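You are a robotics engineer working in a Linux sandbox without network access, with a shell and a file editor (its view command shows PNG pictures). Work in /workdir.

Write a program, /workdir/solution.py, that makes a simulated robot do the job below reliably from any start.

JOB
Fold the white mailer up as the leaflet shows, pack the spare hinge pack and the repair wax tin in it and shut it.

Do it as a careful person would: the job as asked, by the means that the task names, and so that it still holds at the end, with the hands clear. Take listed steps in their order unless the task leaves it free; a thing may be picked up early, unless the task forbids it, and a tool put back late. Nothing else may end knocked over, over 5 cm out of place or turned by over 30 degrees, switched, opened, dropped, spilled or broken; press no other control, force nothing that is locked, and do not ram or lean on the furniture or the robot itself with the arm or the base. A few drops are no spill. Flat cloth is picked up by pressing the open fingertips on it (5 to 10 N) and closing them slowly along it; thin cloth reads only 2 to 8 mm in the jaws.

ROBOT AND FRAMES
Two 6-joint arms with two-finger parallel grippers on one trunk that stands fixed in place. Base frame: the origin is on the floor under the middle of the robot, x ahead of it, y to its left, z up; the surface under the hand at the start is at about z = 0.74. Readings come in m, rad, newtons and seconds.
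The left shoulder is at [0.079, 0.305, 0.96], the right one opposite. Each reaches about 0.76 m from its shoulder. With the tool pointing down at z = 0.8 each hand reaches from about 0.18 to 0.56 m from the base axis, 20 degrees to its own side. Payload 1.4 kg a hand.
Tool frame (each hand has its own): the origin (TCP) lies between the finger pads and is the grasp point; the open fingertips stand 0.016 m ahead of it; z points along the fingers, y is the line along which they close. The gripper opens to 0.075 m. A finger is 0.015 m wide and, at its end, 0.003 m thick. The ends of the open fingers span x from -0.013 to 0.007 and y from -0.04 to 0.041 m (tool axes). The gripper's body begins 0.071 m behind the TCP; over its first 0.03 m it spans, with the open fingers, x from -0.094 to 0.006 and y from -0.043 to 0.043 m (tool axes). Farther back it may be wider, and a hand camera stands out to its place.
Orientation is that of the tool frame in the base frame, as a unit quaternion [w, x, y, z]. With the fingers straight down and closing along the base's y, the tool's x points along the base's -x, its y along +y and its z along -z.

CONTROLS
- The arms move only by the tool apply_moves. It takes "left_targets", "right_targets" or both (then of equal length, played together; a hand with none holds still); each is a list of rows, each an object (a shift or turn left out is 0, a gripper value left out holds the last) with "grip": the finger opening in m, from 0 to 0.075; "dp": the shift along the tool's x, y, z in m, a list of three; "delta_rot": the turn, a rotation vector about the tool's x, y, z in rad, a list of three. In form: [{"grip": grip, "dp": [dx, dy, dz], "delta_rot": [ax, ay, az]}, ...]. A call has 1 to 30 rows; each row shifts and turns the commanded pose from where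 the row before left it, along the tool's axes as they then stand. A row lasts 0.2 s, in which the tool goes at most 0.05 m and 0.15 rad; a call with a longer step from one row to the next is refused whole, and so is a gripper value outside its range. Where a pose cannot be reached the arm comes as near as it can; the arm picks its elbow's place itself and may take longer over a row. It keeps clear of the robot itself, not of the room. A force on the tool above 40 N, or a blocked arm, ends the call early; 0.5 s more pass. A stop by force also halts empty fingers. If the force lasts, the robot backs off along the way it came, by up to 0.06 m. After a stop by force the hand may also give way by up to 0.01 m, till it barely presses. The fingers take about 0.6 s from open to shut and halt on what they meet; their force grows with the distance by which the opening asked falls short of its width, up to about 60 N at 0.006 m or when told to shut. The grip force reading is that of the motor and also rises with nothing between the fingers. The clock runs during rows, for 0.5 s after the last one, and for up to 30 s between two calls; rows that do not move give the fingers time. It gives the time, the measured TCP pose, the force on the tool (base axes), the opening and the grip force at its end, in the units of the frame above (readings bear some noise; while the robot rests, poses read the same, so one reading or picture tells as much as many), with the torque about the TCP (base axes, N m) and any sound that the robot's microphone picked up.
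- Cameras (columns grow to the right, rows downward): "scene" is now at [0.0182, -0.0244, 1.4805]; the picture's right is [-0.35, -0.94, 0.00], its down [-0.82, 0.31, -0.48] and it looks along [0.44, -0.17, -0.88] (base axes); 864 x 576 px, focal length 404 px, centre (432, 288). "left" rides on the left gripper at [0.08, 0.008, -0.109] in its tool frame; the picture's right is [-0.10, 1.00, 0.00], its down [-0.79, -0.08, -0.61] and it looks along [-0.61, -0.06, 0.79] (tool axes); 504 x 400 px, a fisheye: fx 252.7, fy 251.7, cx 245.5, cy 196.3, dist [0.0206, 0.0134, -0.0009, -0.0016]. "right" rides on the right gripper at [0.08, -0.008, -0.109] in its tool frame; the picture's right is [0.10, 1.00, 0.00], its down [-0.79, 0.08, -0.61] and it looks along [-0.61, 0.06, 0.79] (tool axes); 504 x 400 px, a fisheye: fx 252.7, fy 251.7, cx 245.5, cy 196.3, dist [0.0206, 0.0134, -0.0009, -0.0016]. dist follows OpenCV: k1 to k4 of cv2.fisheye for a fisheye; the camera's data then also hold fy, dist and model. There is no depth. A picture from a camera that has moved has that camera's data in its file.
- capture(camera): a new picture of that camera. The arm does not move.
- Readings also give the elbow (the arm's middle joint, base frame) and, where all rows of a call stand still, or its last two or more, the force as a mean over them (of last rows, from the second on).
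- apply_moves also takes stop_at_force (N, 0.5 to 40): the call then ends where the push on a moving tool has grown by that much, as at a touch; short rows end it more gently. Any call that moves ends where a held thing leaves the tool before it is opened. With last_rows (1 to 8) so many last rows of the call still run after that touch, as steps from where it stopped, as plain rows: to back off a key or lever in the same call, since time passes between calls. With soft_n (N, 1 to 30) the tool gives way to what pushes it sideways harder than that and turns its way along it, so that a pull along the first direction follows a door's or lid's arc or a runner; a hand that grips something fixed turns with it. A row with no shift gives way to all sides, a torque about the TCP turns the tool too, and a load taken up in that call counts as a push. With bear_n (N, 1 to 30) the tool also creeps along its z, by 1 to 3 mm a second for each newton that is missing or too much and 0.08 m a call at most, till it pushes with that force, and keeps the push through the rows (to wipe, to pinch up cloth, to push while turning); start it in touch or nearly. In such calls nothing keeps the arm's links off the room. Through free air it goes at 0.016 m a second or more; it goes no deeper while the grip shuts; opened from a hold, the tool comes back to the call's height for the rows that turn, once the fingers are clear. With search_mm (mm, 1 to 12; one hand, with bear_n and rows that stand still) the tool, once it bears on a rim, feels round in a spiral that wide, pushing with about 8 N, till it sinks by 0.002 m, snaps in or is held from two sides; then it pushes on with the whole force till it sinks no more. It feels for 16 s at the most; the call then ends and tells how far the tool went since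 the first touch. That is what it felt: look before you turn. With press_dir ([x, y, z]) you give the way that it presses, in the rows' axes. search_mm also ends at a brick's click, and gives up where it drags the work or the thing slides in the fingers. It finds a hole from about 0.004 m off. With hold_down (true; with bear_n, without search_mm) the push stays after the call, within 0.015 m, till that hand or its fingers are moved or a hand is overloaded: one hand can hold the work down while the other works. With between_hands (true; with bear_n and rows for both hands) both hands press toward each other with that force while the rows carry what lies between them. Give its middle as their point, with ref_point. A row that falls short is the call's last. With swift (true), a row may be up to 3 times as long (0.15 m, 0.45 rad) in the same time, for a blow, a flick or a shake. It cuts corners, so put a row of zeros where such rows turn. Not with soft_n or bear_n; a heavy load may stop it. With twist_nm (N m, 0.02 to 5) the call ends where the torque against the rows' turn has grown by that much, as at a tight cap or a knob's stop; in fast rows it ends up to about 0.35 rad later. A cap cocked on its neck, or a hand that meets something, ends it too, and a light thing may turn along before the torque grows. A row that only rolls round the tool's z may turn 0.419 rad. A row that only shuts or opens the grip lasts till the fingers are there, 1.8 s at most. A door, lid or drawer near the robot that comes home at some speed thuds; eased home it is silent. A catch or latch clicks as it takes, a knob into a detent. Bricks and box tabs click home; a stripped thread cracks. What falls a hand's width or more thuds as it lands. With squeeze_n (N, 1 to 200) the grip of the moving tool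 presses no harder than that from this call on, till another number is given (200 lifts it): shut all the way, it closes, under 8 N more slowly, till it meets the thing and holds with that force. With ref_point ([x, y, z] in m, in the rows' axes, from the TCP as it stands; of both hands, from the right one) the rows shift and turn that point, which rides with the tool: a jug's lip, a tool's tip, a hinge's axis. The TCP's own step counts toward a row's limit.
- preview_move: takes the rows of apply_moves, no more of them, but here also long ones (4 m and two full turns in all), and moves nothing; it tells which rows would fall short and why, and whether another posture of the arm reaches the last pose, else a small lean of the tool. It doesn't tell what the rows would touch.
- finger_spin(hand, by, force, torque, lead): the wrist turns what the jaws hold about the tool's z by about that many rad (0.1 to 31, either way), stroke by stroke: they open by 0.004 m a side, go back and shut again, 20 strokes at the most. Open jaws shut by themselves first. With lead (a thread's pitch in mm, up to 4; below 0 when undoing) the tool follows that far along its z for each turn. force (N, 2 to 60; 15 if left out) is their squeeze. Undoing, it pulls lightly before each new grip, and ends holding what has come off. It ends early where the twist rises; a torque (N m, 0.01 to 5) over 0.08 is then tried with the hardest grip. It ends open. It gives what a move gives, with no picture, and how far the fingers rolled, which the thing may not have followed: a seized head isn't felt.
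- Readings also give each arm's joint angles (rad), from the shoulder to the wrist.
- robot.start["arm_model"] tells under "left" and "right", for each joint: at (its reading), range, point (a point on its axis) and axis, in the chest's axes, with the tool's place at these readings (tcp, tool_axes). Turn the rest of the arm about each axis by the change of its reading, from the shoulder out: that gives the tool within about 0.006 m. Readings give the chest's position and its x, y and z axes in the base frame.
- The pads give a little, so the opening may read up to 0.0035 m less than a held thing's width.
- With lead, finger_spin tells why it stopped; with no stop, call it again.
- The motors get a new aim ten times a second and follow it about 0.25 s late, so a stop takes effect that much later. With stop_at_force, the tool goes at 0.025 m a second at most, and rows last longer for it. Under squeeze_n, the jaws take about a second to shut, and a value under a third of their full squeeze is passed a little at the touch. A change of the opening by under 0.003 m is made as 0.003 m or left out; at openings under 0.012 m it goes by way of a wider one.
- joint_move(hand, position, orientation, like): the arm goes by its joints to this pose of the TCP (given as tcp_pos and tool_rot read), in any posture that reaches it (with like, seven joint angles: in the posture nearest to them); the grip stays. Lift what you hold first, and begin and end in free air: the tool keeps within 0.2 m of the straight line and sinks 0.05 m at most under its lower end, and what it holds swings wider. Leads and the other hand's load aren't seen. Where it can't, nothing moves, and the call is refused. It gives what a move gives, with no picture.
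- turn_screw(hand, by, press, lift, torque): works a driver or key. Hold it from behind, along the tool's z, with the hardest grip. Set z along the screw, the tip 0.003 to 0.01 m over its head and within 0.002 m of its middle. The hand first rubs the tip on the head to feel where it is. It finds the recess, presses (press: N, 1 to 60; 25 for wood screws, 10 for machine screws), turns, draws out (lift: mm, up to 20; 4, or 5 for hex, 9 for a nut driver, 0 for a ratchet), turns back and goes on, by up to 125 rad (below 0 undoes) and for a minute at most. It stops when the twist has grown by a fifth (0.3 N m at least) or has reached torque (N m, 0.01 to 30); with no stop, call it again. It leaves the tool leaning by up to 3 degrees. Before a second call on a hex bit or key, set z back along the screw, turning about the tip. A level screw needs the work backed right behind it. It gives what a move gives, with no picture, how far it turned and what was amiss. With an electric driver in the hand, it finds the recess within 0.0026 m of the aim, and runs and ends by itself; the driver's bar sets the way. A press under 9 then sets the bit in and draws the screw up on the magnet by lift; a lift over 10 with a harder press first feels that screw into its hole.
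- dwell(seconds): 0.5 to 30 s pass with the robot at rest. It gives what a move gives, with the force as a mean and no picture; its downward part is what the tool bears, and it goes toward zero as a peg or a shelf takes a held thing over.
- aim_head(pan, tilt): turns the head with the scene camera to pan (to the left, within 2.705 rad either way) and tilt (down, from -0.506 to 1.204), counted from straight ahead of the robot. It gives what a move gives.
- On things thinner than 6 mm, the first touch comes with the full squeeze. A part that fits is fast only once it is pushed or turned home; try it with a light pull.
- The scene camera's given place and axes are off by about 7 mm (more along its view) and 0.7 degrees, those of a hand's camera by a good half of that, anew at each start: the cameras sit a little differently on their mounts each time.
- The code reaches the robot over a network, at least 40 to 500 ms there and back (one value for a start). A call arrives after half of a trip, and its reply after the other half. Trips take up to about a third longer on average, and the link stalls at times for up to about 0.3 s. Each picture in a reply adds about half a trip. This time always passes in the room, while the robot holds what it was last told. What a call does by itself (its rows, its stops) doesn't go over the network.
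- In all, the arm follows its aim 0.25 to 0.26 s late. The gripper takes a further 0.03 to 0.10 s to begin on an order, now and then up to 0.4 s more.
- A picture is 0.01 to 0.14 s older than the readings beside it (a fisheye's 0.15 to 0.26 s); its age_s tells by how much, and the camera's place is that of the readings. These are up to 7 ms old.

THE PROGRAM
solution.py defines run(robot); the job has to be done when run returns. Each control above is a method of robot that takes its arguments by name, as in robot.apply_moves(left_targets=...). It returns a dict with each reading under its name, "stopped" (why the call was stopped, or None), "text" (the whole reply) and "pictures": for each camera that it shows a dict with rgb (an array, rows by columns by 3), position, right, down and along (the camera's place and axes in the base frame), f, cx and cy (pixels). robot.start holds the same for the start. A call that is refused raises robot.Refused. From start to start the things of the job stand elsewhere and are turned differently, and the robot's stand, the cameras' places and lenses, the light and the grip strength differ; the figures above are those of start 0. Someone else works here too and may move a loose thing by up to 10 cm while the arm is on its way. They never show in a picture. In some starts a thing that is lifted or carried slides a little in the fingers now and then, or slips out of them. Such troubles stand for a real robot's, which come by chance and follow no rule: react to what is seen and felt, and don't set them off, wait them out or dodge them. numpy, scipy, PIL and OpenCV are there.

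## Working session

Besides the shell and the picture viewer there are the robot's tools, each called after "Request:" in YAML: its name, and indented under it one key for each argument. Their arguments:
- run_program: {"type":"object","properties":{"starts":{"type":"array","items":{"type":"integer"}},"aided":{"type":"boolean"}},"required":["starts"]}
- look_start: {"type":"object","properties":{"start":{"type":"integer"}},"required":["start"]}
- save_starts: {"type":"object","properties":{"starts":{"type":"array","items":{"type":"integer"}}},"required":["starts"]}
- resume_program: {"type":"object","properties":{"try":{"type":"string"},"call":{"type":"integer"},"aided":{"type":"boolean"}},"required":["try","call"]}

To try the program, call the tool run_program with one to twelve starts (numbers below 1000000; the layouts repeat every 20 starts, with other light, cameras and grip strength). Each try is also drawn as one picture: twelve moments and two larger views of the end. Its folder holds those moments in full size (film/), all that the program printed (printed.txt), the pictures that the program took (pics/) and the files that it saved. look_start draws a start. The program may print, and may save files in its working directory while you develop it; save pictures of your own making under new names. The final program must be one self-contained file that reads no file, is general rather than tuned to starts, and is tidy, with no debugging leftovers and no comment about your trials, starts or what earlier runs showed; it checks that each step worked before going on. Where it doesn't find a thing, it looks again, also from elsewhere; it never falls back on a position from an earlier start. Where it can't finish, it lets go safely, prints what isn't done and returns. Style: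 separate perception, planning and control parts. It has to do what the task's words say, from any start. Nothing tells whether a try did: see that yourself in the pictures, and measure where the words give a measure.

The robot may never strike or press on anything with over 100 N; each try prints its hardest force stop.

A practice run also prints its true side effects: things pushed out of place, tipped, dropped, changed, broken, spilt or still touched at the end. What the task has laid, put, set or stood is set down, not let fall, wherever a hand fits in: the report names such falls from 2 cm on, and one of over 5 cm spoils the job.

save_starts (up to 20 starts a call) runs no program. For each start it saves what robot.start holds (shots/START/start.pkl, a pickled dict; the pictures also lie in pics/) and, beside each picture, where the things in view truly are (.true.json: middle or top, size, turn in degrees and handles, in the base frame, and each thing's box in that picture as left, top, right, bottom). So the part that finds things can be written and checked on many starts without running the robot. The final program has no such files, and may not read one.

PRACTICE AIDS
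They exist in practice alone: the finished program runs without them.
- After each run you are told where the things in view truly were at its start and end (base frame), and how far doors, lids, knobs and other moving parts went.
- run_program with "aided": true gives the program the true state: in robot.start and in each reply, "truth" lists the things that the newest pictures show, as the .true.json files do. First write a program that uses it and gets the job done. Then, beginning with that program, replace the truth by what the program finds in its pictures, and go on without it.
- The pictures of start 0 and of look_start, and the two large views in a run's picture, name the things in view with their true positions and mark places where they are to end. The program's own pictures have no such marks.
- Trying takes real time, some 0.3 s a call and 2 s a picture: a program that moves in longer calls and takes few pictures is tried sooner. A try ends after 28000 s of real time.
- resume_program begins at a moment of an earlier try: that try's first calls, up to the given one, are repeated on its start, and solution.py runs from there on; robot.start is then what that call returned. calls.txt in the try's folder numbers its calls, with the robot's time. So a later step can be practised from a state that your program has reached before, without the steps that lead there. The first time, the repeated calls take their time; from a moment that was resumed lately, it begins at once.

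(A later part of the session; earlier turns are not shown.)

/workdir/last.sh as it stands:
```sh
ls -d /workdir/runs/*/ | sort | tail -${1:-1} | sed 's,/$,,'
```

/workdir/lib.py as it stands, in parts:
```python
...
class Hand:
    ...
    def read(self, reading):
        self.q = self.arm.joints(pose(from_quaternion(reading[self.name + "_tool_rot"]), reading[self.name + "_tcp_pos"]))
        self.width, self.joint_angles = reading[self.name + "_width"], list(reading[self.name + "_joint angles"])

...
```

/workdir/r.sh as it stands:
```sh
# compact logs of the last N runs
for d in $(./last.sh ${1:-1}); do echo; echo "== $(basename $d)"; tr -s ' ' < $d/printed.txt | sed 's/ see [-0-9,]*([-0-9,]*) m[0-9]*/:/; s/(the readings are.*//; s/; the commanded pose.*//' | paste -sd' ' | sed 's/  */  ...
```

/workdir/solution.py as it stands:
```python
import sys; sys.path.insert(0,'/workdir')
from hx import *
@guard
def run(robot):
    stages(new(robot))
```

Request:
run_program:
  starts: [46,38,39,31,36,37]
  aided: true

```text
start 46: the program ran to its end; ended at 1638 s after 785 calls; force stops 0; side effects: none; picture: runs/087_start46/film.png
truly, at the start (base frame, m): white mailer middle [0.454, -0.044, 0.741], turned -119.0 degrees; spare hinge pack middle [0.665, 0.25, 0.75], turned 115.0 degrees; white mailer inside top [0.458, -0.046, 0.743], turned -119.0 degrees; repair wax tin middle [0.554, -0.379, 0.749], turned 55.0 degrees; white mailer right inner wall middle [0.352, -0.23, 0.741], turned to 0.0 degrees (shut 90.0, open 0.0); white mailer right wall top middle [0.369, -0.199, 0.741], turned to 0.0 degrees (shut 90.0, open 0.0); white mailer right back ear middle [0.475, -0.209, 0.741], turned to 0.0 degrees (shut 90.0, open 0.0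); white mailer right outer wall middle [0.386, -0.168, 0.741], turned to 0.0 degrees (shut 90.0, open 0.0)
truly, at the end (base frame, m): spare hinge pack middle [0.395, 0.037, 0.753], turned 178.0 degrees; white mailer right wall top middle [0.387, -0.11, 0.807], turned to 90.3 degrees (shut 90.0, open 0.0)
truly, parts that move: white mailer right inner wall turns from 90 (shut) to 0 (open) degrees: 0 at the start, 0 to 106 on the way, 89 at the end; white mailer right wall top turns from 90 (shut) to 0 (open) degrees: 0 at the start, 0 to 99.1 on the way, 90.3 at the end; white mailer right back ear turns from 90 (shut) to 0 (open) degrees: 0 at the start, -28.6 to 172 on the way, 89.6 at the end; white mailer right outer wall turns from 90 (shut) to 0 (open) degrees: 0 at the start, -5.7 to 90.5 on the way, 89.6 at the end; white mailer right front ear turns from 90 (shut) to 0 (open) degrees: -0 at the start, -70.7 to 171.4 on the way, 89.6 at the end; white mailer back wall turns from 90 (shut) to 0 (open) degrees: -0 at the start, -0 to 148.8 on the way, 91.1 at the end; white mailer right lid wing turns from 90 (shut) to 0 (open) degrees: 0 at the start, 0 to 170 on the way, 89.6 at the end; white mailer front wall turns from 90 (shut) to 0 (open) degrees: 0 at the start, 0 to 159.1 on the way, 89.3 at the end

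start 38: the program ran to its end; ended at 1734 s after 798 calls; force stops 0; side effects: none; picture: runs/087_start38/film.png
truly, at the start (base frame, m): white mailer middle [0.373, -0.054, 0.741], turned -112.0 degrees; spare hinge pack middle [0.419, 0.353, 0.75], turned -174.0 degrees; white mailer inside top [0.377, -0.056, 0.743], turned -112.0 degrees; repair wax tin middle [0.286, -0.386, 0.749], turned 161.0 degrees; white mailer left front ear middle [0.334, 0.108, 0.741], turned to -0.0 degrees (shut 90.0, open 0.0); white mailer right back ear middle [0.412, -0.216, 0.741], turned to 0.0 degrees (shut 90.0, open 0.0); white mailer right wall top middle [0.306, -0.218, 0.741], turned to 0.0 degrees (shut 90.0, open 0.0); white mailer right outer wall middle [0.32, -0.185, 0.741], turned to 0.0 degrees (shut 90.0, open 0.0); white mailer right inner wall middle [0.293, -0.251, 0.741], turned to 0.0 degrees (shut 90.0, open 0.0); white mailer left outer wall middle [0.426, 0.076, 0.741], turned to 0.0 degrees (shut 90.0, open 0.0); white mailer left wall top middle [0.44, 0.109, 0.741], turned to 0.0 degrees (shut 90.0, open 0.0); white mailer right lid wing middle [0.51, -0.242, 0.741], turned to 0.0 degrees (shut 90.0, open 0.0); white mailer left inner wall middle [0.453, 0.142, 0.741], turned to 0.0 degrees (shut 90.0, open 0.0); white mailer front wall middle [0.282, -0.017, 0.741], turned to 0.0 degrees (shut 90.0, open 0.0); white mailer right front ear middle [0.231, -0.142, 0.741], turned to -0.0 degrees (shut 90.0, open 0.0); white mailer back wall middle [0.465, -0.092, 0.741], turned to -0.0 degrees (shut 90.0, open 0.0)
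truly, at the end (base frame, m): spare hinge pack middle [0.391, 0.048, 0.753], turned -177.0 degrees; white mailer left wall top middle [0.384, 0.115, 0.806], turned to 93.9 degrees (shut 90.0, open 0.0); white mailer left outer wall middle [0.384, 0.118, 0.774], turned to 89.6 degrees (shut 90.0, open 0.0)
truly, parts that move: white mailer left front ear turns from 90 (shut) to 0 (open) degrees: -0 at the start, -69 to 170.1 on the way, 89.6 at the end; white mailer right back ear turns from 90 (shut) to 0 (open) degrees: 0 at the start, -25.6 to 171.3 on the way, 89.6 at the end; white mailer right wall top turns from 90 (shut) to 0 (open) degrees: 0 at the start, 0 to 99.3 on the way, 89.5 at the end; white mailer right outer wall turns from 90 (shut) to 0 (open) degrees: 0 at the start, -4 to 90.4 on the way, 89.6 at the end; white mailer right inner wall turns from 90 (shut) to 0 (open) degrees: 0 at the start, 0 to 109.8 on the way, 89.9 at the end; white mailer left outer wall turns from 90 (shut) to 0 (open) degrees: 0 at the start, 0 to 90.4 on the way, 89.6 at the end; white mailer left wall top turns from 90 (shut) to 0 (open) degrees: 0 at the start, -0.4 to 98.5 on the way, 93.9 at the end; white mailer right lid wing turns from 90 (shut) to 0 (open) degrees: 0 at the start, 0 to 168.4 on the way, 90.8 at the end

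start 39: the program ran to its end; ended at 1696 s after 769 calls; force stops 0; side effects: none; picture: runs/087_start39/film.png
truly, at the start (base frame, m): white mailer middle [0.5, 0.026, 0.741], turned -152.0 degrees; spare hinge pack middle [0.38, 0.516, 0.75], turned -134.0 degrees; white mailer inside top [0.501, 0.023, 0.743], turned -152.0 degrees; repair wax tin middle [0.349, -0.179, 0.749], turned -159.0 degrees; white mailer right lid wing middle [0.484, -0.205, 0.741], turned to 0.0 degrees (shut 90.0, open 0.0); white mailer right back ear middle [0.425, -0.123, 0.741], turned to 0.0 degrees (shut 90.0, open 0.0); white mailer tuck flap middle [0.634, -0.231, 0.741], turned to -0.0 degrees (shut 90.0, open 0.0)
truly, at the end (base frame, m): white mailer middle [0.389, -0.009, 0.741], turned -91.0 degrees; spare hinge pack middle [0.392, 0.03, 0.753], turned 179.0 degrees; white mailer right wall top middle [0.387, -0.114, 0.807], turned to 89.9 degrees (shut 90.0, open 0.0)
truly, parts that move: white mailer right lid wing turns from 90 (shut) to 0 (open) degrees: 0 at the start, 0 to 169.4 on the way, 90.5 at the end; white mailer right back ear turns from 90 (shut) to 0 (open) degrees: 0 at the start, -30.7 to 172 on the way, 89.6 at the end; white mailer tuck flap turns from 90 (shut) to 0 (open) degrees: -0 at the start, -0.6 to 112.7 on the way, 88.1 at the end; white mailer right wall top turns from 90 (shut) to 0 (open) degrees: 0 at the start, 0 to 98.9 on the way, 89.9 at the end; white mailer right outer wall turns from 90 (shut) to 0 (open) degrees: 0 at the start, -6.3 to 90.4 on the way, 89.6 at the end; white mailer right inner wall turns from 90 (shut) to 0 (open) degrees: 0 at the start, 0 to 105.7 on the way, 89.4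 at the end; white mailer back wall turns from 90 (shut) to 0 (open) degrees: -0 at the start, -0 to 149.2 on the way, 90.6 at the end; white mailer lid turns from 90 (shut) to 0 (open) degrees: 0 at the start, -3.8 to 91.5 on the way, 91.5 at the end

start 31: the program ran to its end; ended at 1426 s after 685 calls; force stops 0; side effects: none; picture: runs/087_start31/film.png
truly, at the start (base frame, m): white mailer middle [0.395, 0.06, 0.741], turned -97.0 degrees; spare hinge pack middle [0.352, 0.373, 0.75], turned -128.0 degrees; white mailer inside top [0.399, 0.06, 0.743], turned -97.0 degrees; repair wax tin middle [0.491, -0.223, 0.749], turned -63.0 degrees; white mailer right front ear middle [0.28, -0.061, 0.741], turned to -0.0 degrees (shut 90.0, open 0.0); white mailer right outer wall middle [0.376, -0.079, 0.741], turned to 0.0 degrees (shut 90.0, open 0.0); white mailer right wall top middle [0.372, -0.115, 0.741], turned to 0.0 degrees (shut 90.0, open 0.0); white mailer left inner wall middle [0.422, 0.271, 0.741], turned to 0.0 degrees (shut 90.0, open 0.0); white mailer left wall top middle [0.418, 0.236, 0.741], turned to 0.0 degrees (shut 90.0, open 0.0); white mailer left front ear middle [0.315, 0.207, 0.741], turned to -0.0 degrees (shut 90.0, open 0.0); white mailer left outer wall middle [0.413, 0.2, 0.741], turned to 0.0 degrees (shut 90.0, open 0.0); white mailer right inner wall middle [0.367, -0.15, 0.741], turned to 0.0 degrees (shut 90.0, open 0.0); white mailer right back ear middle [0.474, -0.086, 0.741], turned to 0.0 degrees (shut 90.0, open 0.0); white mailer front wall middle [0.297, 0.073, 0.741], turned to 0.0 degrees (shut 90.0, open 0.0); white mailer left back ear middle [0.509, 0.181, 0.741], turned to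 0.0 degrees (shut 90.0, open 0.0); white mailer back wall middle [0.493, 0.048, 0.741], turned to -0.0 degrees (shut 90.0, open 0.0)
truly, at the end (base frame, m): white mailer middle [0.399, -0.009, 0.742], turned -90.0 degrees; spare hinge pack middle [0.401, 0.031, 0.754], turned 180.0 degrees; white mailer right wall top middle [0.399, -0.114, 0.807], turned to 90.0 degrees (shut 90.0, open 0.0)
truly, parts that move: white mailer right front ear turns from 90 (shut) to 0 (open) degrees: -0 at the start, -68.1 to 172 on the way, 89.6 at the end; white mailer right outer wall turns from 90 (shut) to 0 (open) degrees: 0 at the start, -5.1 to 90.4 on the way, 89.6 at the end; white mailer right wall top turns from 90 (shut) to 0 (open) degrees: 0 at the start, 0 to 99.1 on the way, 90 at the end; white mailer left inner wall turns from 90 (shut) to 0 (open) degrees: 0 at the start, 0 to 104.5 on the way, 85.3 at the end; white mailer left wall top turns from 90 (shut) to 0 (open) degrees: 0 at the start, -0.4 to 98.6 on the way, 94.9 at the end; white mailer left front ear turns from 90 (shut) to 0 (open) degrees: -0 at the start, -68.1 to 172 on the way, 89.6 at the end; white mailer left outer wall turns from 90 (shut) to 0 (open) degrees: 0 at the start, 0 to 90.4 on the way, 89.6 at the end; white mailer right inner wall turns from 90 (shut) to 0 (open) degrees: 0 at the start, 0 to 108.4 on the way, 89.4 at the end

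start 36: the program ran to its end; ended at 1951 s after 873 calls; force stops 0; side effects: none; picture: runs/087_start36/film.png
truly, at the start (base frame, m): white mailer middle [0.445, -0.268, 0.741], turned 9.0 degrees; spare hinge pack middle [0.372, 0.167, 0.75], turned 140.0 degrees; white mailer inside top [0.444, -0.264, 0.743], turned 9.0 degrees; repair wax tin middle [0.437, -0.516, 0.749], turned 80.0 degrees; white mailer left front ear middle [0.328, -0.387, 0.741], turned to -0.0 degrees (shut 90.0, open 0.0); white mailer left wall top middle [0.27, -0.297, 0.741], turned to 0.0 degrees (shut 90.0, open 0.0); white mailer left outer wall middle [0.306, -0.291, 0.741], turned to 0.0 degrees (shut 90.0, open 0.0); white mailer left inner wall middle [0.236, -0.303, 0.741], turned to 0.0 degrees (shut 90.0, open 0.0); white mailer front wall middle [0.461, -0.366, 0.741], turned to 0.0 degrees (shut 90.0, open 0.0); white mailer left back ear middle [0.296, -0.194, 0.741], turned to 0.0 degrees (shut 90.0, open 0.0); white mailer back wall middle [0.429, -0.171, 0.741], turned to -0.0 degrees (shut 90.0, open 0.0); white mailer right front ear middle [0.594, -0.343, 0.741], turned to -0.0 degrees (shut 90.0, open 0.0); white mailer right outer wall middle [0.584, -0.246, 0.741], turned to 0.0 degrees (shut 90.0, open 0.0); white mailer tuck flap middle [0.398, 0.018, 0.741], turned to -0.0 degrees (shut 90.0, open 0.0); white mailer left lid wing middle [0.293, -0.093, 0.741], turned to 0.0 degrees (shut 90.0, open 0.0); white mailer right wall top middle [0.619, -0.24, 0.741], turned to 0.0 degrees (shut 90.0, open 0.0)
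truly, at the end (base frame, m): white mailer middle [0.394, 0.001, 0.741], turned -89.0 degrees; spare hinge pack middle [0.395, 0.04, 0.753], turned -179.0 degrees; white mailer right wall top middle [0.395, -0.104, 0.807], turned to 88.4 degrees (shut 90.0, open 0.0)
truly, parts that move: white mailer left front ear turns from 90 (shut) to 0 (open) degrees: -0 at the start, -57.3 to 172 on the way, 89.6 at the end; white mailer left wall top turns from 90 (shut) to 0 (open) degrees: 0 at the start, -0.4 to 98.4 on the way, 93.1 at the end; white mailer left outer wall turns from 90 (shut) to 0 (open) degrees: 0 at the start, 0 to 90.4 on the way, 89.6 at the end; white mailer left inner wall turns from 90 (shut) to 0 (open) degrees: 0 at the start, -0.1 to 106.8 on the way, 86.2 at the end; white mailer front wall turns from 90 (shut) to 0 (open) degrees: 0 at the start, 0 to 155.4 on the way, 89.3 at the end; white mailer left back ear turns from 90 (shut) to 0 (open) degrees: 0 at the start, -25.4 to 172 on the way, 89.6 at the end; white mailer back wall turns from 90 (shut) to 0 (open) degrees: -0 at the start, -0 to 147.7 on the way, 91 at the end; white mailer right front ear turns from 90 (shut) to 0 (open) degrees: -0 at the start, -57.5 to 171.9 on the way, 89.6 at the end

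start 37: the program ran to its end; ended at 1635 s after 732 calls; force stops 0; side effects: none; picture: runs/087_start37/film.png
truly, at the start (base frame, m): white mailer middle [0.276, -0.03, 0.741], turned -110.0 degrees; spare hinge pack middle [0.236, 0.277, 0.75], turned -169.0 degrees; white mailer inside top [0.28, -0.032, 0.743], turned -110.0 degrees; repair wax tin middle [0.329, -0.445, 0.749], turned -57.0 degrees; white mailer right back ear middle [0.322, -0.191, 0.741], turned to 0.0 degrees (shut 90.0, open 0.0); white mailer right outer wall middle [0.228, -0.163, 0.741], turned to 0.0 degrees (shut 90.0, open 0.0); white mailer left front ear middle [0.23, 0.13, 0.741], turned to -0.0 degrees (shut 90.0, open 0.0); white mailer left outer wall middle [0.324, 0.102, 0.741], turned to 0.0 degrees (shut 90.0, open 0.0); white mailer right wall top middle [0.215, -0.197, 0.741], turned to 0.0 degrees (shut 90.0, open 0.0); white mailer left wall top middle [0.336, 0.136, 0.741], turned to 0.0 degrees (shut 90.0, open 0.0); white mailer front wall middle [0.183, 0.003, 0.741], turned to 0.0 degrees (shut 90.0, open 0.0); white mailer right inner wall middle [0.203, -0.23, 0.741], turned to 0.0 degrees (shut 90.0, open 0.0); white mailer back wall middle [0.369, -0.064, 0.741], turned to -0.0 degrees (shut 90.0, open 0.0); white mailer left inner wall middle [0.348, 0.169, 0.741], turned to 0.0 degrees (shut 90.0, open 0.0); white mailer right lid wing middle [0.42, -0.212, 0.741], turned to 0.0 degrees (shut 90.0, open 0.0); white mailer left back ear middle [0.414, 0.063, 0.741], turned to 0.0 degrees (shut 90.0, open 0.0)
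truly, at the end (base frame, m): white mailer middle [0.396, -0.002, 0.741], turned -93.0 degrees; spare hinge pack middle [0.4, 0.037, 0.753], turned 177.0 degrees; white mailer right wall top middle [0.389, -0.107, 0.807], turned to 89.5 degrees (shut 90.0, open 0.0)
truly, parts that move: white mailer right back ear turns from 90 (shut) to 0 (open) degrees: 0 at the start, -27.8 to 172 on the way, 89.6 at the end; white mailer right outer wall turns from 90 (shut) to 0 (open) degrees: 0 at the start, -6 to 90.4 on the way, 89.6 at the end; white mailer left front ear turns from 90 (shut) to 0 (open) degrees: -0 at the start, -69.1 to 171.3 on the way, 89.6 at the end; white mailer left outer wall turns from 90 (shut) to 0 (open) degrees: 0 at the start, -0.5 to 90.4 on the way, 89.6 at the end; white mailer right wall top turns from 90 (shut) to 0 (open) degrees: 0 at the start, 0 to 98.9 on the way, 89.5 at the end; white mailer left wall top turns from 90 (shut) to 0 (open) degrees: 0 at the start, -0.4 to 98.9 on the way, 94.1 at the end; white mailer front wall turns from 90 (shut) to 0 (open) degrees: 0 at the start, 0 to 158.5 on the way, 89.5 at the end; white mailer right inner wall turns from 90 (shut) to 0 (open) degrees: 0 at the start, 0 to 103.5 on the way, 89.8 at the end
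```

```bash
cd /workdir; sh r.sh 6
```

```text
== 087_start31
: 104 r lift_wall front : F14 rfe11(14) 133 r front_wall : F88 rfe-31 lfe-33 172 l HFW : F89 187 r lift_wall back : B24 rbe4(14) 218 r back_wall : B84 rbe-4 lbe-10 249 l HFW : F89 261 r back_ear 168 : B70 rbe88 284 r front_ear 168 : B70 rfe94 306 l back_ear 168 : B68 lbe99 328 l front_ear 168 : B68 lfe96 349 l SBW : B84 360 r lift : ro6 rt14 384 l SBW : B84 395 r roll : ro88 rt83 ri15 428 r seat ! 432 CLICK : B88 ro88 rt82(90) ri15 : 440 l lift : lo6 lt14 463 l roll ! 482 CLICK : lo87 lt50 li43 495 l seat : lo87 lt41 li52 : 507 pack left : at [-37. 2. 13.] 179.0 0 527 pack right : at [44. 1. 12.] -76.0 0 546 l wing 170 : lw92 580 r wing 170 : rw91 617 r bend_tuck 83 : T42 639 r shut_lid : L58 T108 side L91 T75 {'lid': 91, 'tuck': 0} END 685 t1426 @397,-9,741,-91 

== 087_start36
: 237 r lift_wall front : F13 rfe14 267 r front_wall : F88 rfe-31 lfe-32 305 l HFW : F88 322 r lift_wall back the right hand's jaws stand at 0.0 mm : B-0 rbe7 348 r lift_wall back : O23 F84 B22 rbe16 380 r back_wall : O0 B84 rbe-4 lbe-8 413 l HFW : F88 B81 428 r back_ear 168 : B69 rbe90 451 r front_ear 168 : B69 rfe94 472 l back_ear 168 : B71 lbe96 497 l front_ear 168 : B71 lfe99 519 l SBW : B84 lfe99(95) 530 r lift : ro9 rt13 553 l SBW : B84 567 r roll ! 592 CLICK : B88 ro88 rt85 ri18 lfe99(94) 603 r seat : ro88 ri18 lfe99(94) : lfe99(94) 615 l lift : lfe99(94) lo5 lt15 638 l roll ! 659 CLICK : lo88 lt84(80) li3 671 l seat : lo88(90) lt84(90) li12 : 684 pack left : at [-43. 2. 13.] -180.0 0 705 pack right : at [39. 4. 12.] 134.0 0 725 l wing 170 : lw89 761 r wing 170 : rw91 800 r bend_tuck 83 : T41 825 r shut_lid : L59 T108 side L90 T75 {'lid': 91, 'tuck': 0} END 873 t1951 @394,1,741,-89 

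== 087_start37
: 150 r lift_wall front : F14 rfe14 179 r front_wall : F90 rfe-33 lfe-35 218 l HFW : F89 230 r lift_wall back : O23 B22 rbe10 263 r back_wall : O0 B84 rbe-3 lbe-10 298 l HFW : F89 311 r back_ear 168 : B70 rbe91 333 r front_ear 168 : B70 rfe94 354 l back_ear 168 : B67 lbe98 377 l front_ear 168 : B67 lfe98 398 l SBW : B85 410 r lift : ro8 rt13 433 r roll ! 455 CLICK : B87 ro88 rt86 ri13 468 r seat : ro88 ri12 : 483 l lift : lo5 lt15 507 l roll ! 527 CLICK : lo88 lt54 li48 541 l seat : lo88 lt84 li15 : 553 pack left : at [-37. 2. 13.] 178.0 0 574 pack right : at [41. 2. 12.] -31.0 0 593 l wing 170 : lw93 630 r wing 170 : rw91 664 r bend_tuck 83 : T39 686 r shut_lid : L63 T108 side L90 T75 {'lid': 92, 'tuck': 0} END 732 t1635 @395,-2,741,-93 

== 087_start38
: 158 r lift_wall front : F13 rfe10 188 r front_wall : F87 rfe-32 lfe-35(-33) 225 l HFW : F87 238 r lift_wall back the right hand's jaws stand at 0.0 mm : B-1 rbe11 267 r lift_wall back : O23 F84 B21 298 r back_wall : O0 B83 rbe-4 lbe-7 331 l HFW : F87 345 r back_ear 168 : B69 rbe91 368 r front_ear 168 : B68 rfe91 389 l back_ear 168 : B71 lbe94 412 l HFW : F87 lbe98 425 l front_ear 168 : B71 lfe97(92) 446 l SBW : B84 lfe97(92) 458 r lift : ro4 rt14 481 l SBW : B84 495 r roll ! 522 CLICK : B87 ro88 rt84 ri18 lfe97(92) 533 r seat : ro88 ri15 lfe97(92) : lfe97(92) 546 l lift : lo5 lt14 569 l roll ! 588 CLICK : lo88(90) lt52(81) li42(98) 601 l seat : lo88(90) lt84(90) li9(90) : 614 pack left : at [-41. 3. 13.] -178.0 0 635 pack right : at [41. 1. 12.] -175.0 0 656 l wing 170 : lw92(90) 693 r wing 170 : rw91 730 r bend_tuck 83 : T39 754 r shut_lid : L62 T108 side L91 T78 {'lid': 91, 'tuck': 0} END 798 t1734 @390,10,741,-87 

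== 087_start39
: 195 r lift_wall front : F14 rfe14 223 r front_wall : F89 rfe-31 lfe-33 261 l HFW : F89 277 r lift_wall back : B24 307 r back_wall : B85 rbe-4 lbe-11 340 l HFW : F89 352 r back_ear 168 : B70 rbe91 374 r front_ear 168 : B70 rfe94 395 l back_ear 168 : B70 lbe97 418 l front_ear 168 : B70 lfe96(93) 439 l SBW : B86 450 r lift : ro8 rt13 475 r roll ! 494 CLICK : B88 ro88 rt85 ri16 507 r seat : rfe94(90) ro88 ri13 : 519 l lift : lo6 lt14 543 l roll ! 564 CLICK : lo88 lt83 li9 577 l seat : lo88 lt83(90) li12 : 589 pack left : at [-41. 1. 13.] 180.0 0 610 pack right : at [39. 3. 12.] 179.0 0 632 l wing 170 : lw92 667 r wing 170 : rw91 703 r bend_tuck 83 : T39 725 r shut_lid : L55 T108 side L90 T75 {'lid': 92, 'tuck': 0} END 769 t1696 @389,-9,741,-91 

== 087_start46
: 172 r lift_wall front : F13 rfe12(16) 201 r front_wall : F87 rfe-33 lfe-33 237 l HFW : F87 251 r lift_wall back : B24 285 r back_wall : B84 rbe-3 lbe-9 319 l HFW : F87 331 r back_ear 168 : B68 rbe92 358 r front_ear 168 : B68 rfe94 380 l back_ear 168 : B71 lbe96 403 l front_ear 168 : B71 lfe97 427 l SBW : B84 439 r lift : ro7 rt14 462 l SBW : B84 474 r roll ! 495 CLICK : ro88 rt89 ri18 508 r seat : ro88 ri18 : 520 l lift : lo6 lt15 544 l roll ! 565 CLICK : lo88 lt54 li51 579 l seat : lo88 lt85 li18 : 592 pack left : at [-41. 3. 13.] 180.0 0 612 pack right : at [41. 3. 12.] 63.0 0 631 l wing 170 : lw89 673 r wing 170 : rw90 710 r bend_tuck 83 : T36 734 r shut_lid : L71 T108 side L91 T75 {'lid': 91, 'tuck': 89} END 785 t1638 @389,-4,741,-92 
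```

```bash
cd /workdir
cp lib.py tmp/lib_087.py; ls pics tmp/*.png | head -60; ls runs/00[2-6]*/pics | head -40
```

```text
tmp/a.png
tmp/leaf.png
tmp/m.png
tmp/m0.png
tmp/m12.png
tmp/m16.png
tmp/m2.png
tmp/m4.png
tmp/m8.png

pics:
runs/002_start11/pics:
000_left.json
000_left.png
000_right.json
000_right.png
000_scene.json
000_scene.png
029_scene.json
029_scene.png

runs/003_start11/pics:
000_left.json
000_left.png
000_right.json
000_right.png
000_scene.json
000_scene.png
006_left.json
006_left.png
009_left.json
009_left.png
011_left.json
011_left.png
014_left.json
014_left.png
016_left.json
016_left.png
020_scene.json
020_scene.png
022_left.json
022_left.png
025_left.json
025_left.png
027_left.json
027_left.png

runs/004_start6/pics:
000_left.json
000_left.png
000_right.json
```

View /workdir/runs/087_start46/film.png

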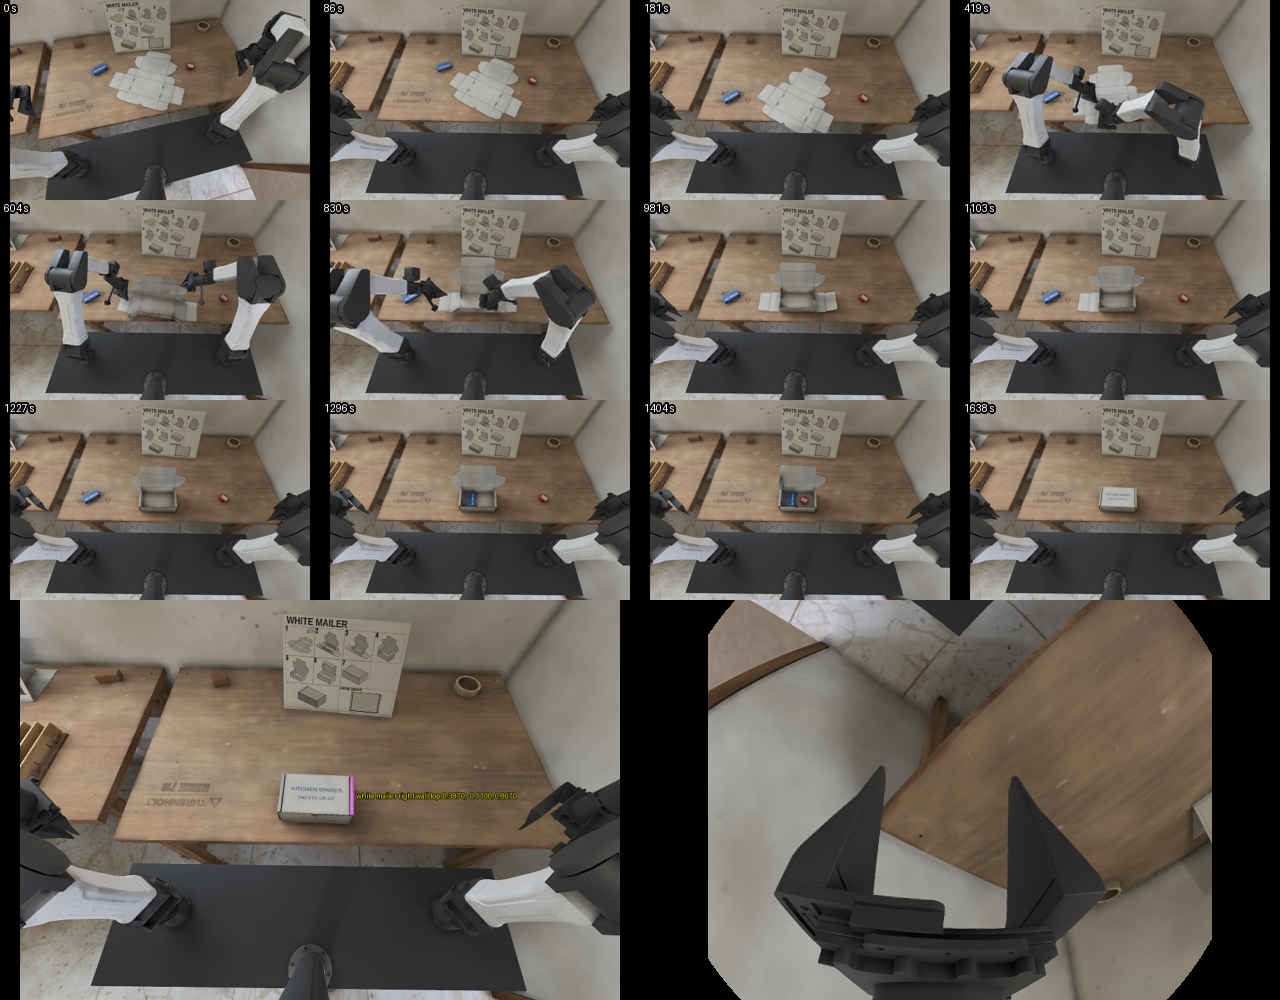

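View /workdir/tmp/leaf.png

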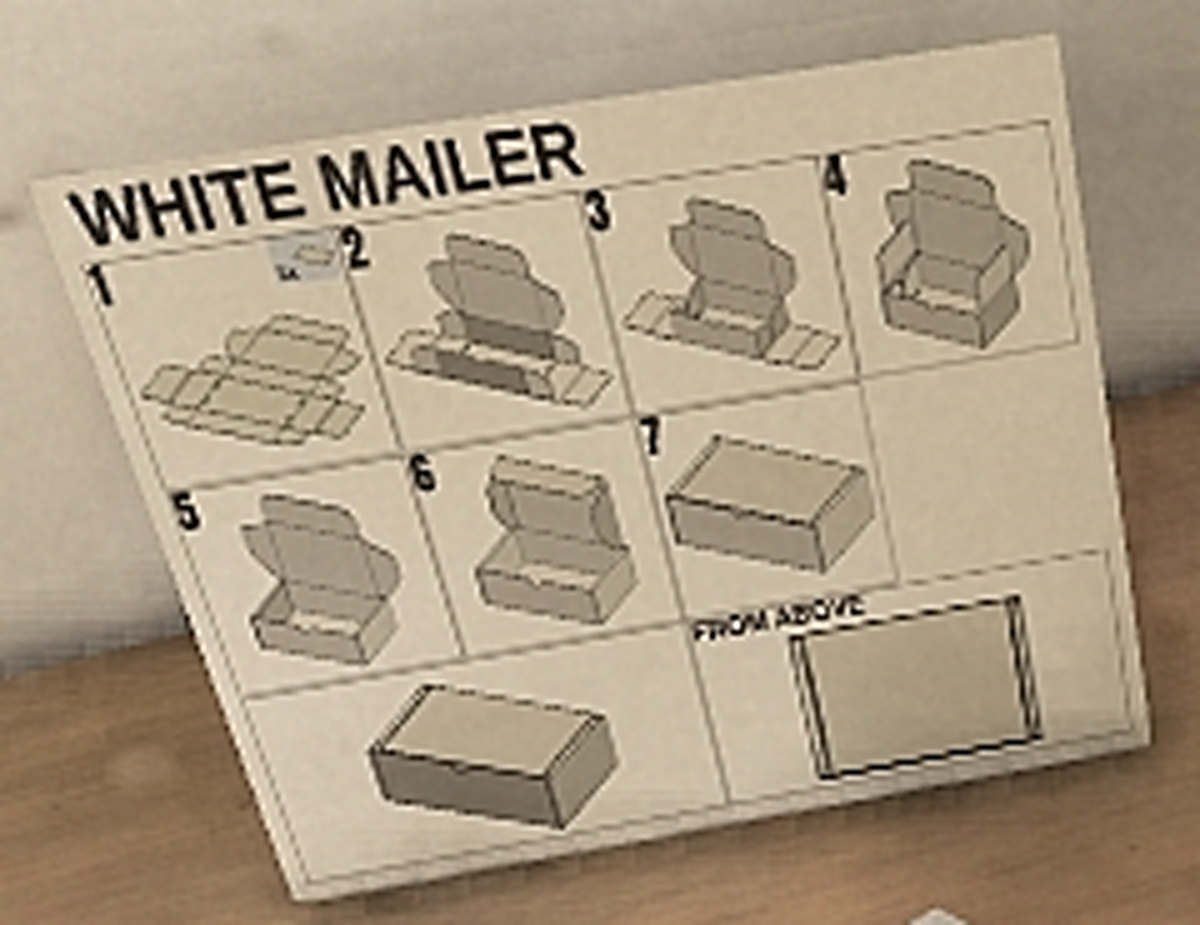

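```bash
cd /workdir; grep -n '.\{121,\}' src/*.py | cut -c1-175; python -m pyflakes lib.py 2>&1 | head; python - <<'E'
import ast,re
s=open('/workdir/lib.py').read(); t=ast.parse(s)
names=[n.name for n in ast.walk(t) if isinstance(n,(ast.FunctionDef,ast.ClassDef))]+[x.id for n in t.body if isinstance(n,ast.Assign) for x in ast.walk(n) if isinstance(x,ast.Name) and isinstance(x.ctx,ast.Store)]
print([n for n in names if len(re.findall(r'\b'+n+r'\b',s))<2])
E
```

```text
src/c_mailer.py:32:    tuck = [(92.6, 262), (92.6, 297), (87.7, 312.6), (73, 319.7), (-73, 319.7), (-87.7, 312.6), (-92.6, 297), (-92.6, 262)]
src/d_watch.py:47:    return picture.pixels(carry(place, np.concatenate([carry(poses[n], flat) for n, flat in edges.items()], axis=1) / 1000))
src/d_watch.py:56:    fit = fit_edges(picture, lambda v: edge_pixels(picture, *state(v), edges), [0.01, 0.01, 0.06] + [5] * len(names), widths)
src/d_watch.py:69:    """Two measures of how well a pose with its folds suits the picture: by the silhouette, and by the dark cut edges."""
src/e_control.py:64:        self.q = self.arm.joints(pose(from_quaternion(reading[self.name + "_tool_rot"]), reading[self.name + "_tcp_pos"]))
src/e_control.py:94:        return int(np.ceil(max((way + 0.002 * press) / pace, swing / min(0.12, 6 * pace), squeeze / (2 * pace), press / 4, 0.5)))
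src/e_control.py:226:            parts = 1 + int(max(max(np.linalg.norm(w[:3]) / 0.048, np.linalg.norm(w[3:]) / 0.145) for w in ways.values()))
src/f_planning.py:81:    return arrive(aim, offset) + [Move([aim.moved(0, push=-push * UP)], pace, slack=slack) for push, pace, slack in steps]
src/f_plans.py:44:        moves += [Move([on_front_wall(where, now).moved(UP * 0.003) for where in (site, there)], pace=0.006, settle=True)]
src/f_plans.py:52:    tipped = Site(site.mailer @ crease @ pose(turn(Y * np.radians(angle) * site.mirror[0])) @ inverse(crease), site.side)
src/f_plans.py:90:        Move([on_ear(now, 175, 0.05, 38), on_ear(now, 150, 0.04, 40), on_ear(now, 135, 0.03, 45), on_ear(now, 133, 0.012)]),
src/f_plans.py:115:        point = carry(panel, (-25, -ramp(angle, [15, 60], [129, 121]), ramp(angle, [15, 30, 60, 90], [-11, -10, -5, 0])))
src/f_plans.py:136:        return site.aim(point, along, -Y, panel[:3, 2] * share * ramp(angle, [30, 60, 150], [0, 200, 280]) / (y - 66), effort=effort)
src/f_plans.py:144:            Move([on_wall(min(top, 130), 0.5), on_wall(min(top, 105), 0), on_wall(75, 0), on_wall(70, 0, 60)], pace=0.012)]
src/f_plans.py:153:        return site.aim(point, lean(ramp(angle, [0, 90], [-8, -25]), 0), X, panel[:3, 2] * share * ramp(angle, [0, 160], [1.2, 2]))
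src/f_plans.py:168:        along = lean(ramp(angle, [0, 50, 130, 160], [-46, -35, -35, -28]), ramp(angle, [-10, 50, 135, 165], [-3, 29, 30, 37]))
src/f_plans.py:170:        return site.aim(point, along, (-sin(roll), -cos(roll), 0), panel[:3, 2] * share * ramp(angle, [0, 160], [1.2, 2]))
src/f_plans.py:185:        aim = site.aim_on(site.panel("back_ear", back=wall, back_ear=ear), (152, 108, CARD / 2), (-sin(38), -cos(38), 0), X, grip=grip)
src/f_plans.py:220:    return raise_flap(site, 11, 58) + [Move([on_flap(site, 42, share=0), last, last.moved(site.shift(45, 0, 0))], pace=0.015)]
src/f_plans.py:232:        Move([first, *(on_outer(angle, (ramp(angle, [50, 90], [-42, -30]), 22), 3) for angle in degrees_between(now, 90, 13))], pace=0.008),
src/f_plans.py:301:            holding([over((230, -20, 35)), over((190, -20, 98)), over((38, -10, 98)), over((38, 10, 85))], pace=0.02, settle=True),
src/f_plans.py:303:            Move([over((38, 10, 10), grip=0.063)], wait=3, squeeze=GENTLE), Move([over((38, 10, 40), grip=0.063)], pace=0.015)]
src/f_plans.py:321:        point = carry(panel, (ramp(angle, [45, 105], [144, 139]), ramp(angle, [60, 120], [190, 196]), ramp(angle, [0, 70], [-6, 0])))
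src/f_plans.py:324:        grip = ramp(angle, [20, 70], [0, 70]) if angle < 90 else min(70, before_lid + ramp(angle, [90, 110, 130], [16, 8, 2]))
src/f_plans.py:330:    return [Move([first.moved(site.shift(90, -80 * cos(now), 30), free=True), first.moved(site.shift(60, 0, 20))], pace=0.03, wait=0),
src/f_plans.py:344:        return site.aim_on(site.panel("tuck", tuck=angle), point, (-sin(slant), -cos(slant), 0), (-cos(slant), sin(slant), 0), grip=grip)
src/f_plans.py:347:    return [Move([on_tuck(now, 0.05, 90).moved(0, free=True), on_tuck(now, 0.05, 20), on_tuck(now, 0.05)], pace=0.03, settle=True),
src/f_plans.py:360:        grip = min(72, (carry(panel, (0, 200, -1)) - point) @ panel[:3, 2] / (across @ panel[:3, 2])) if lid > 20 and effort else 72
src/f_plans.py:379:        Move([on_lid(max(angle, start), force)], pace=0.006) for angle, force in ((start, 3), (78, 4), (90, 5), (92, 12), (92, 0))]
src/f_plans.py:384:    return [Move([site.aim((190, 20, 160), lean(-48, 5), (1, -0.35, 0), grip=0.075).moved(0, free=True)], pace=0.04, wait=3)]
src/g_job.py:29:                    opened = here.moved(0, grip=0.075 if hand.width > 0.006 and hand.grip < 0.006 else hand.width + 0.02)
src/g_job.py:62:        """Follow steps, each a hand's name, its plan and what the plan needs; then park the hands, the last one first."""
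src/g_job.py:128:        """See where the mailer is and how it is folded; guesses name folds that may have changed, loose their ranges."""
src/g_job.py:136:        guesses = [{**self.folds, "back": 90, "lid": lid, "tuck": tuck} for lid, tuck in ((90, 98), (70, 108), (48, 58), (0, 45))]
src/g_job.py:143:            self.folds = follow_mailer(picture, dark, self.mailer, guesses, dict(lid=(0, 93), tuck=(30, 110)), ["lid", "tuck"])[1]
src/g_job.py:155:            self.body.play(name, press(first, force, UP * 0.04) + [Move([first.moved(0, push=pull), last.moved(0, push=pull)], pace=0.012)])
src/g_job.py:166:            self.body.play(name, arrive(aims[0], UP * 0.04) + [Move([aims[0].moved(0, push=-2 * UP)] + aims[1:], pace=0.012),
python3.13: No module named pyflakes
['run']
```

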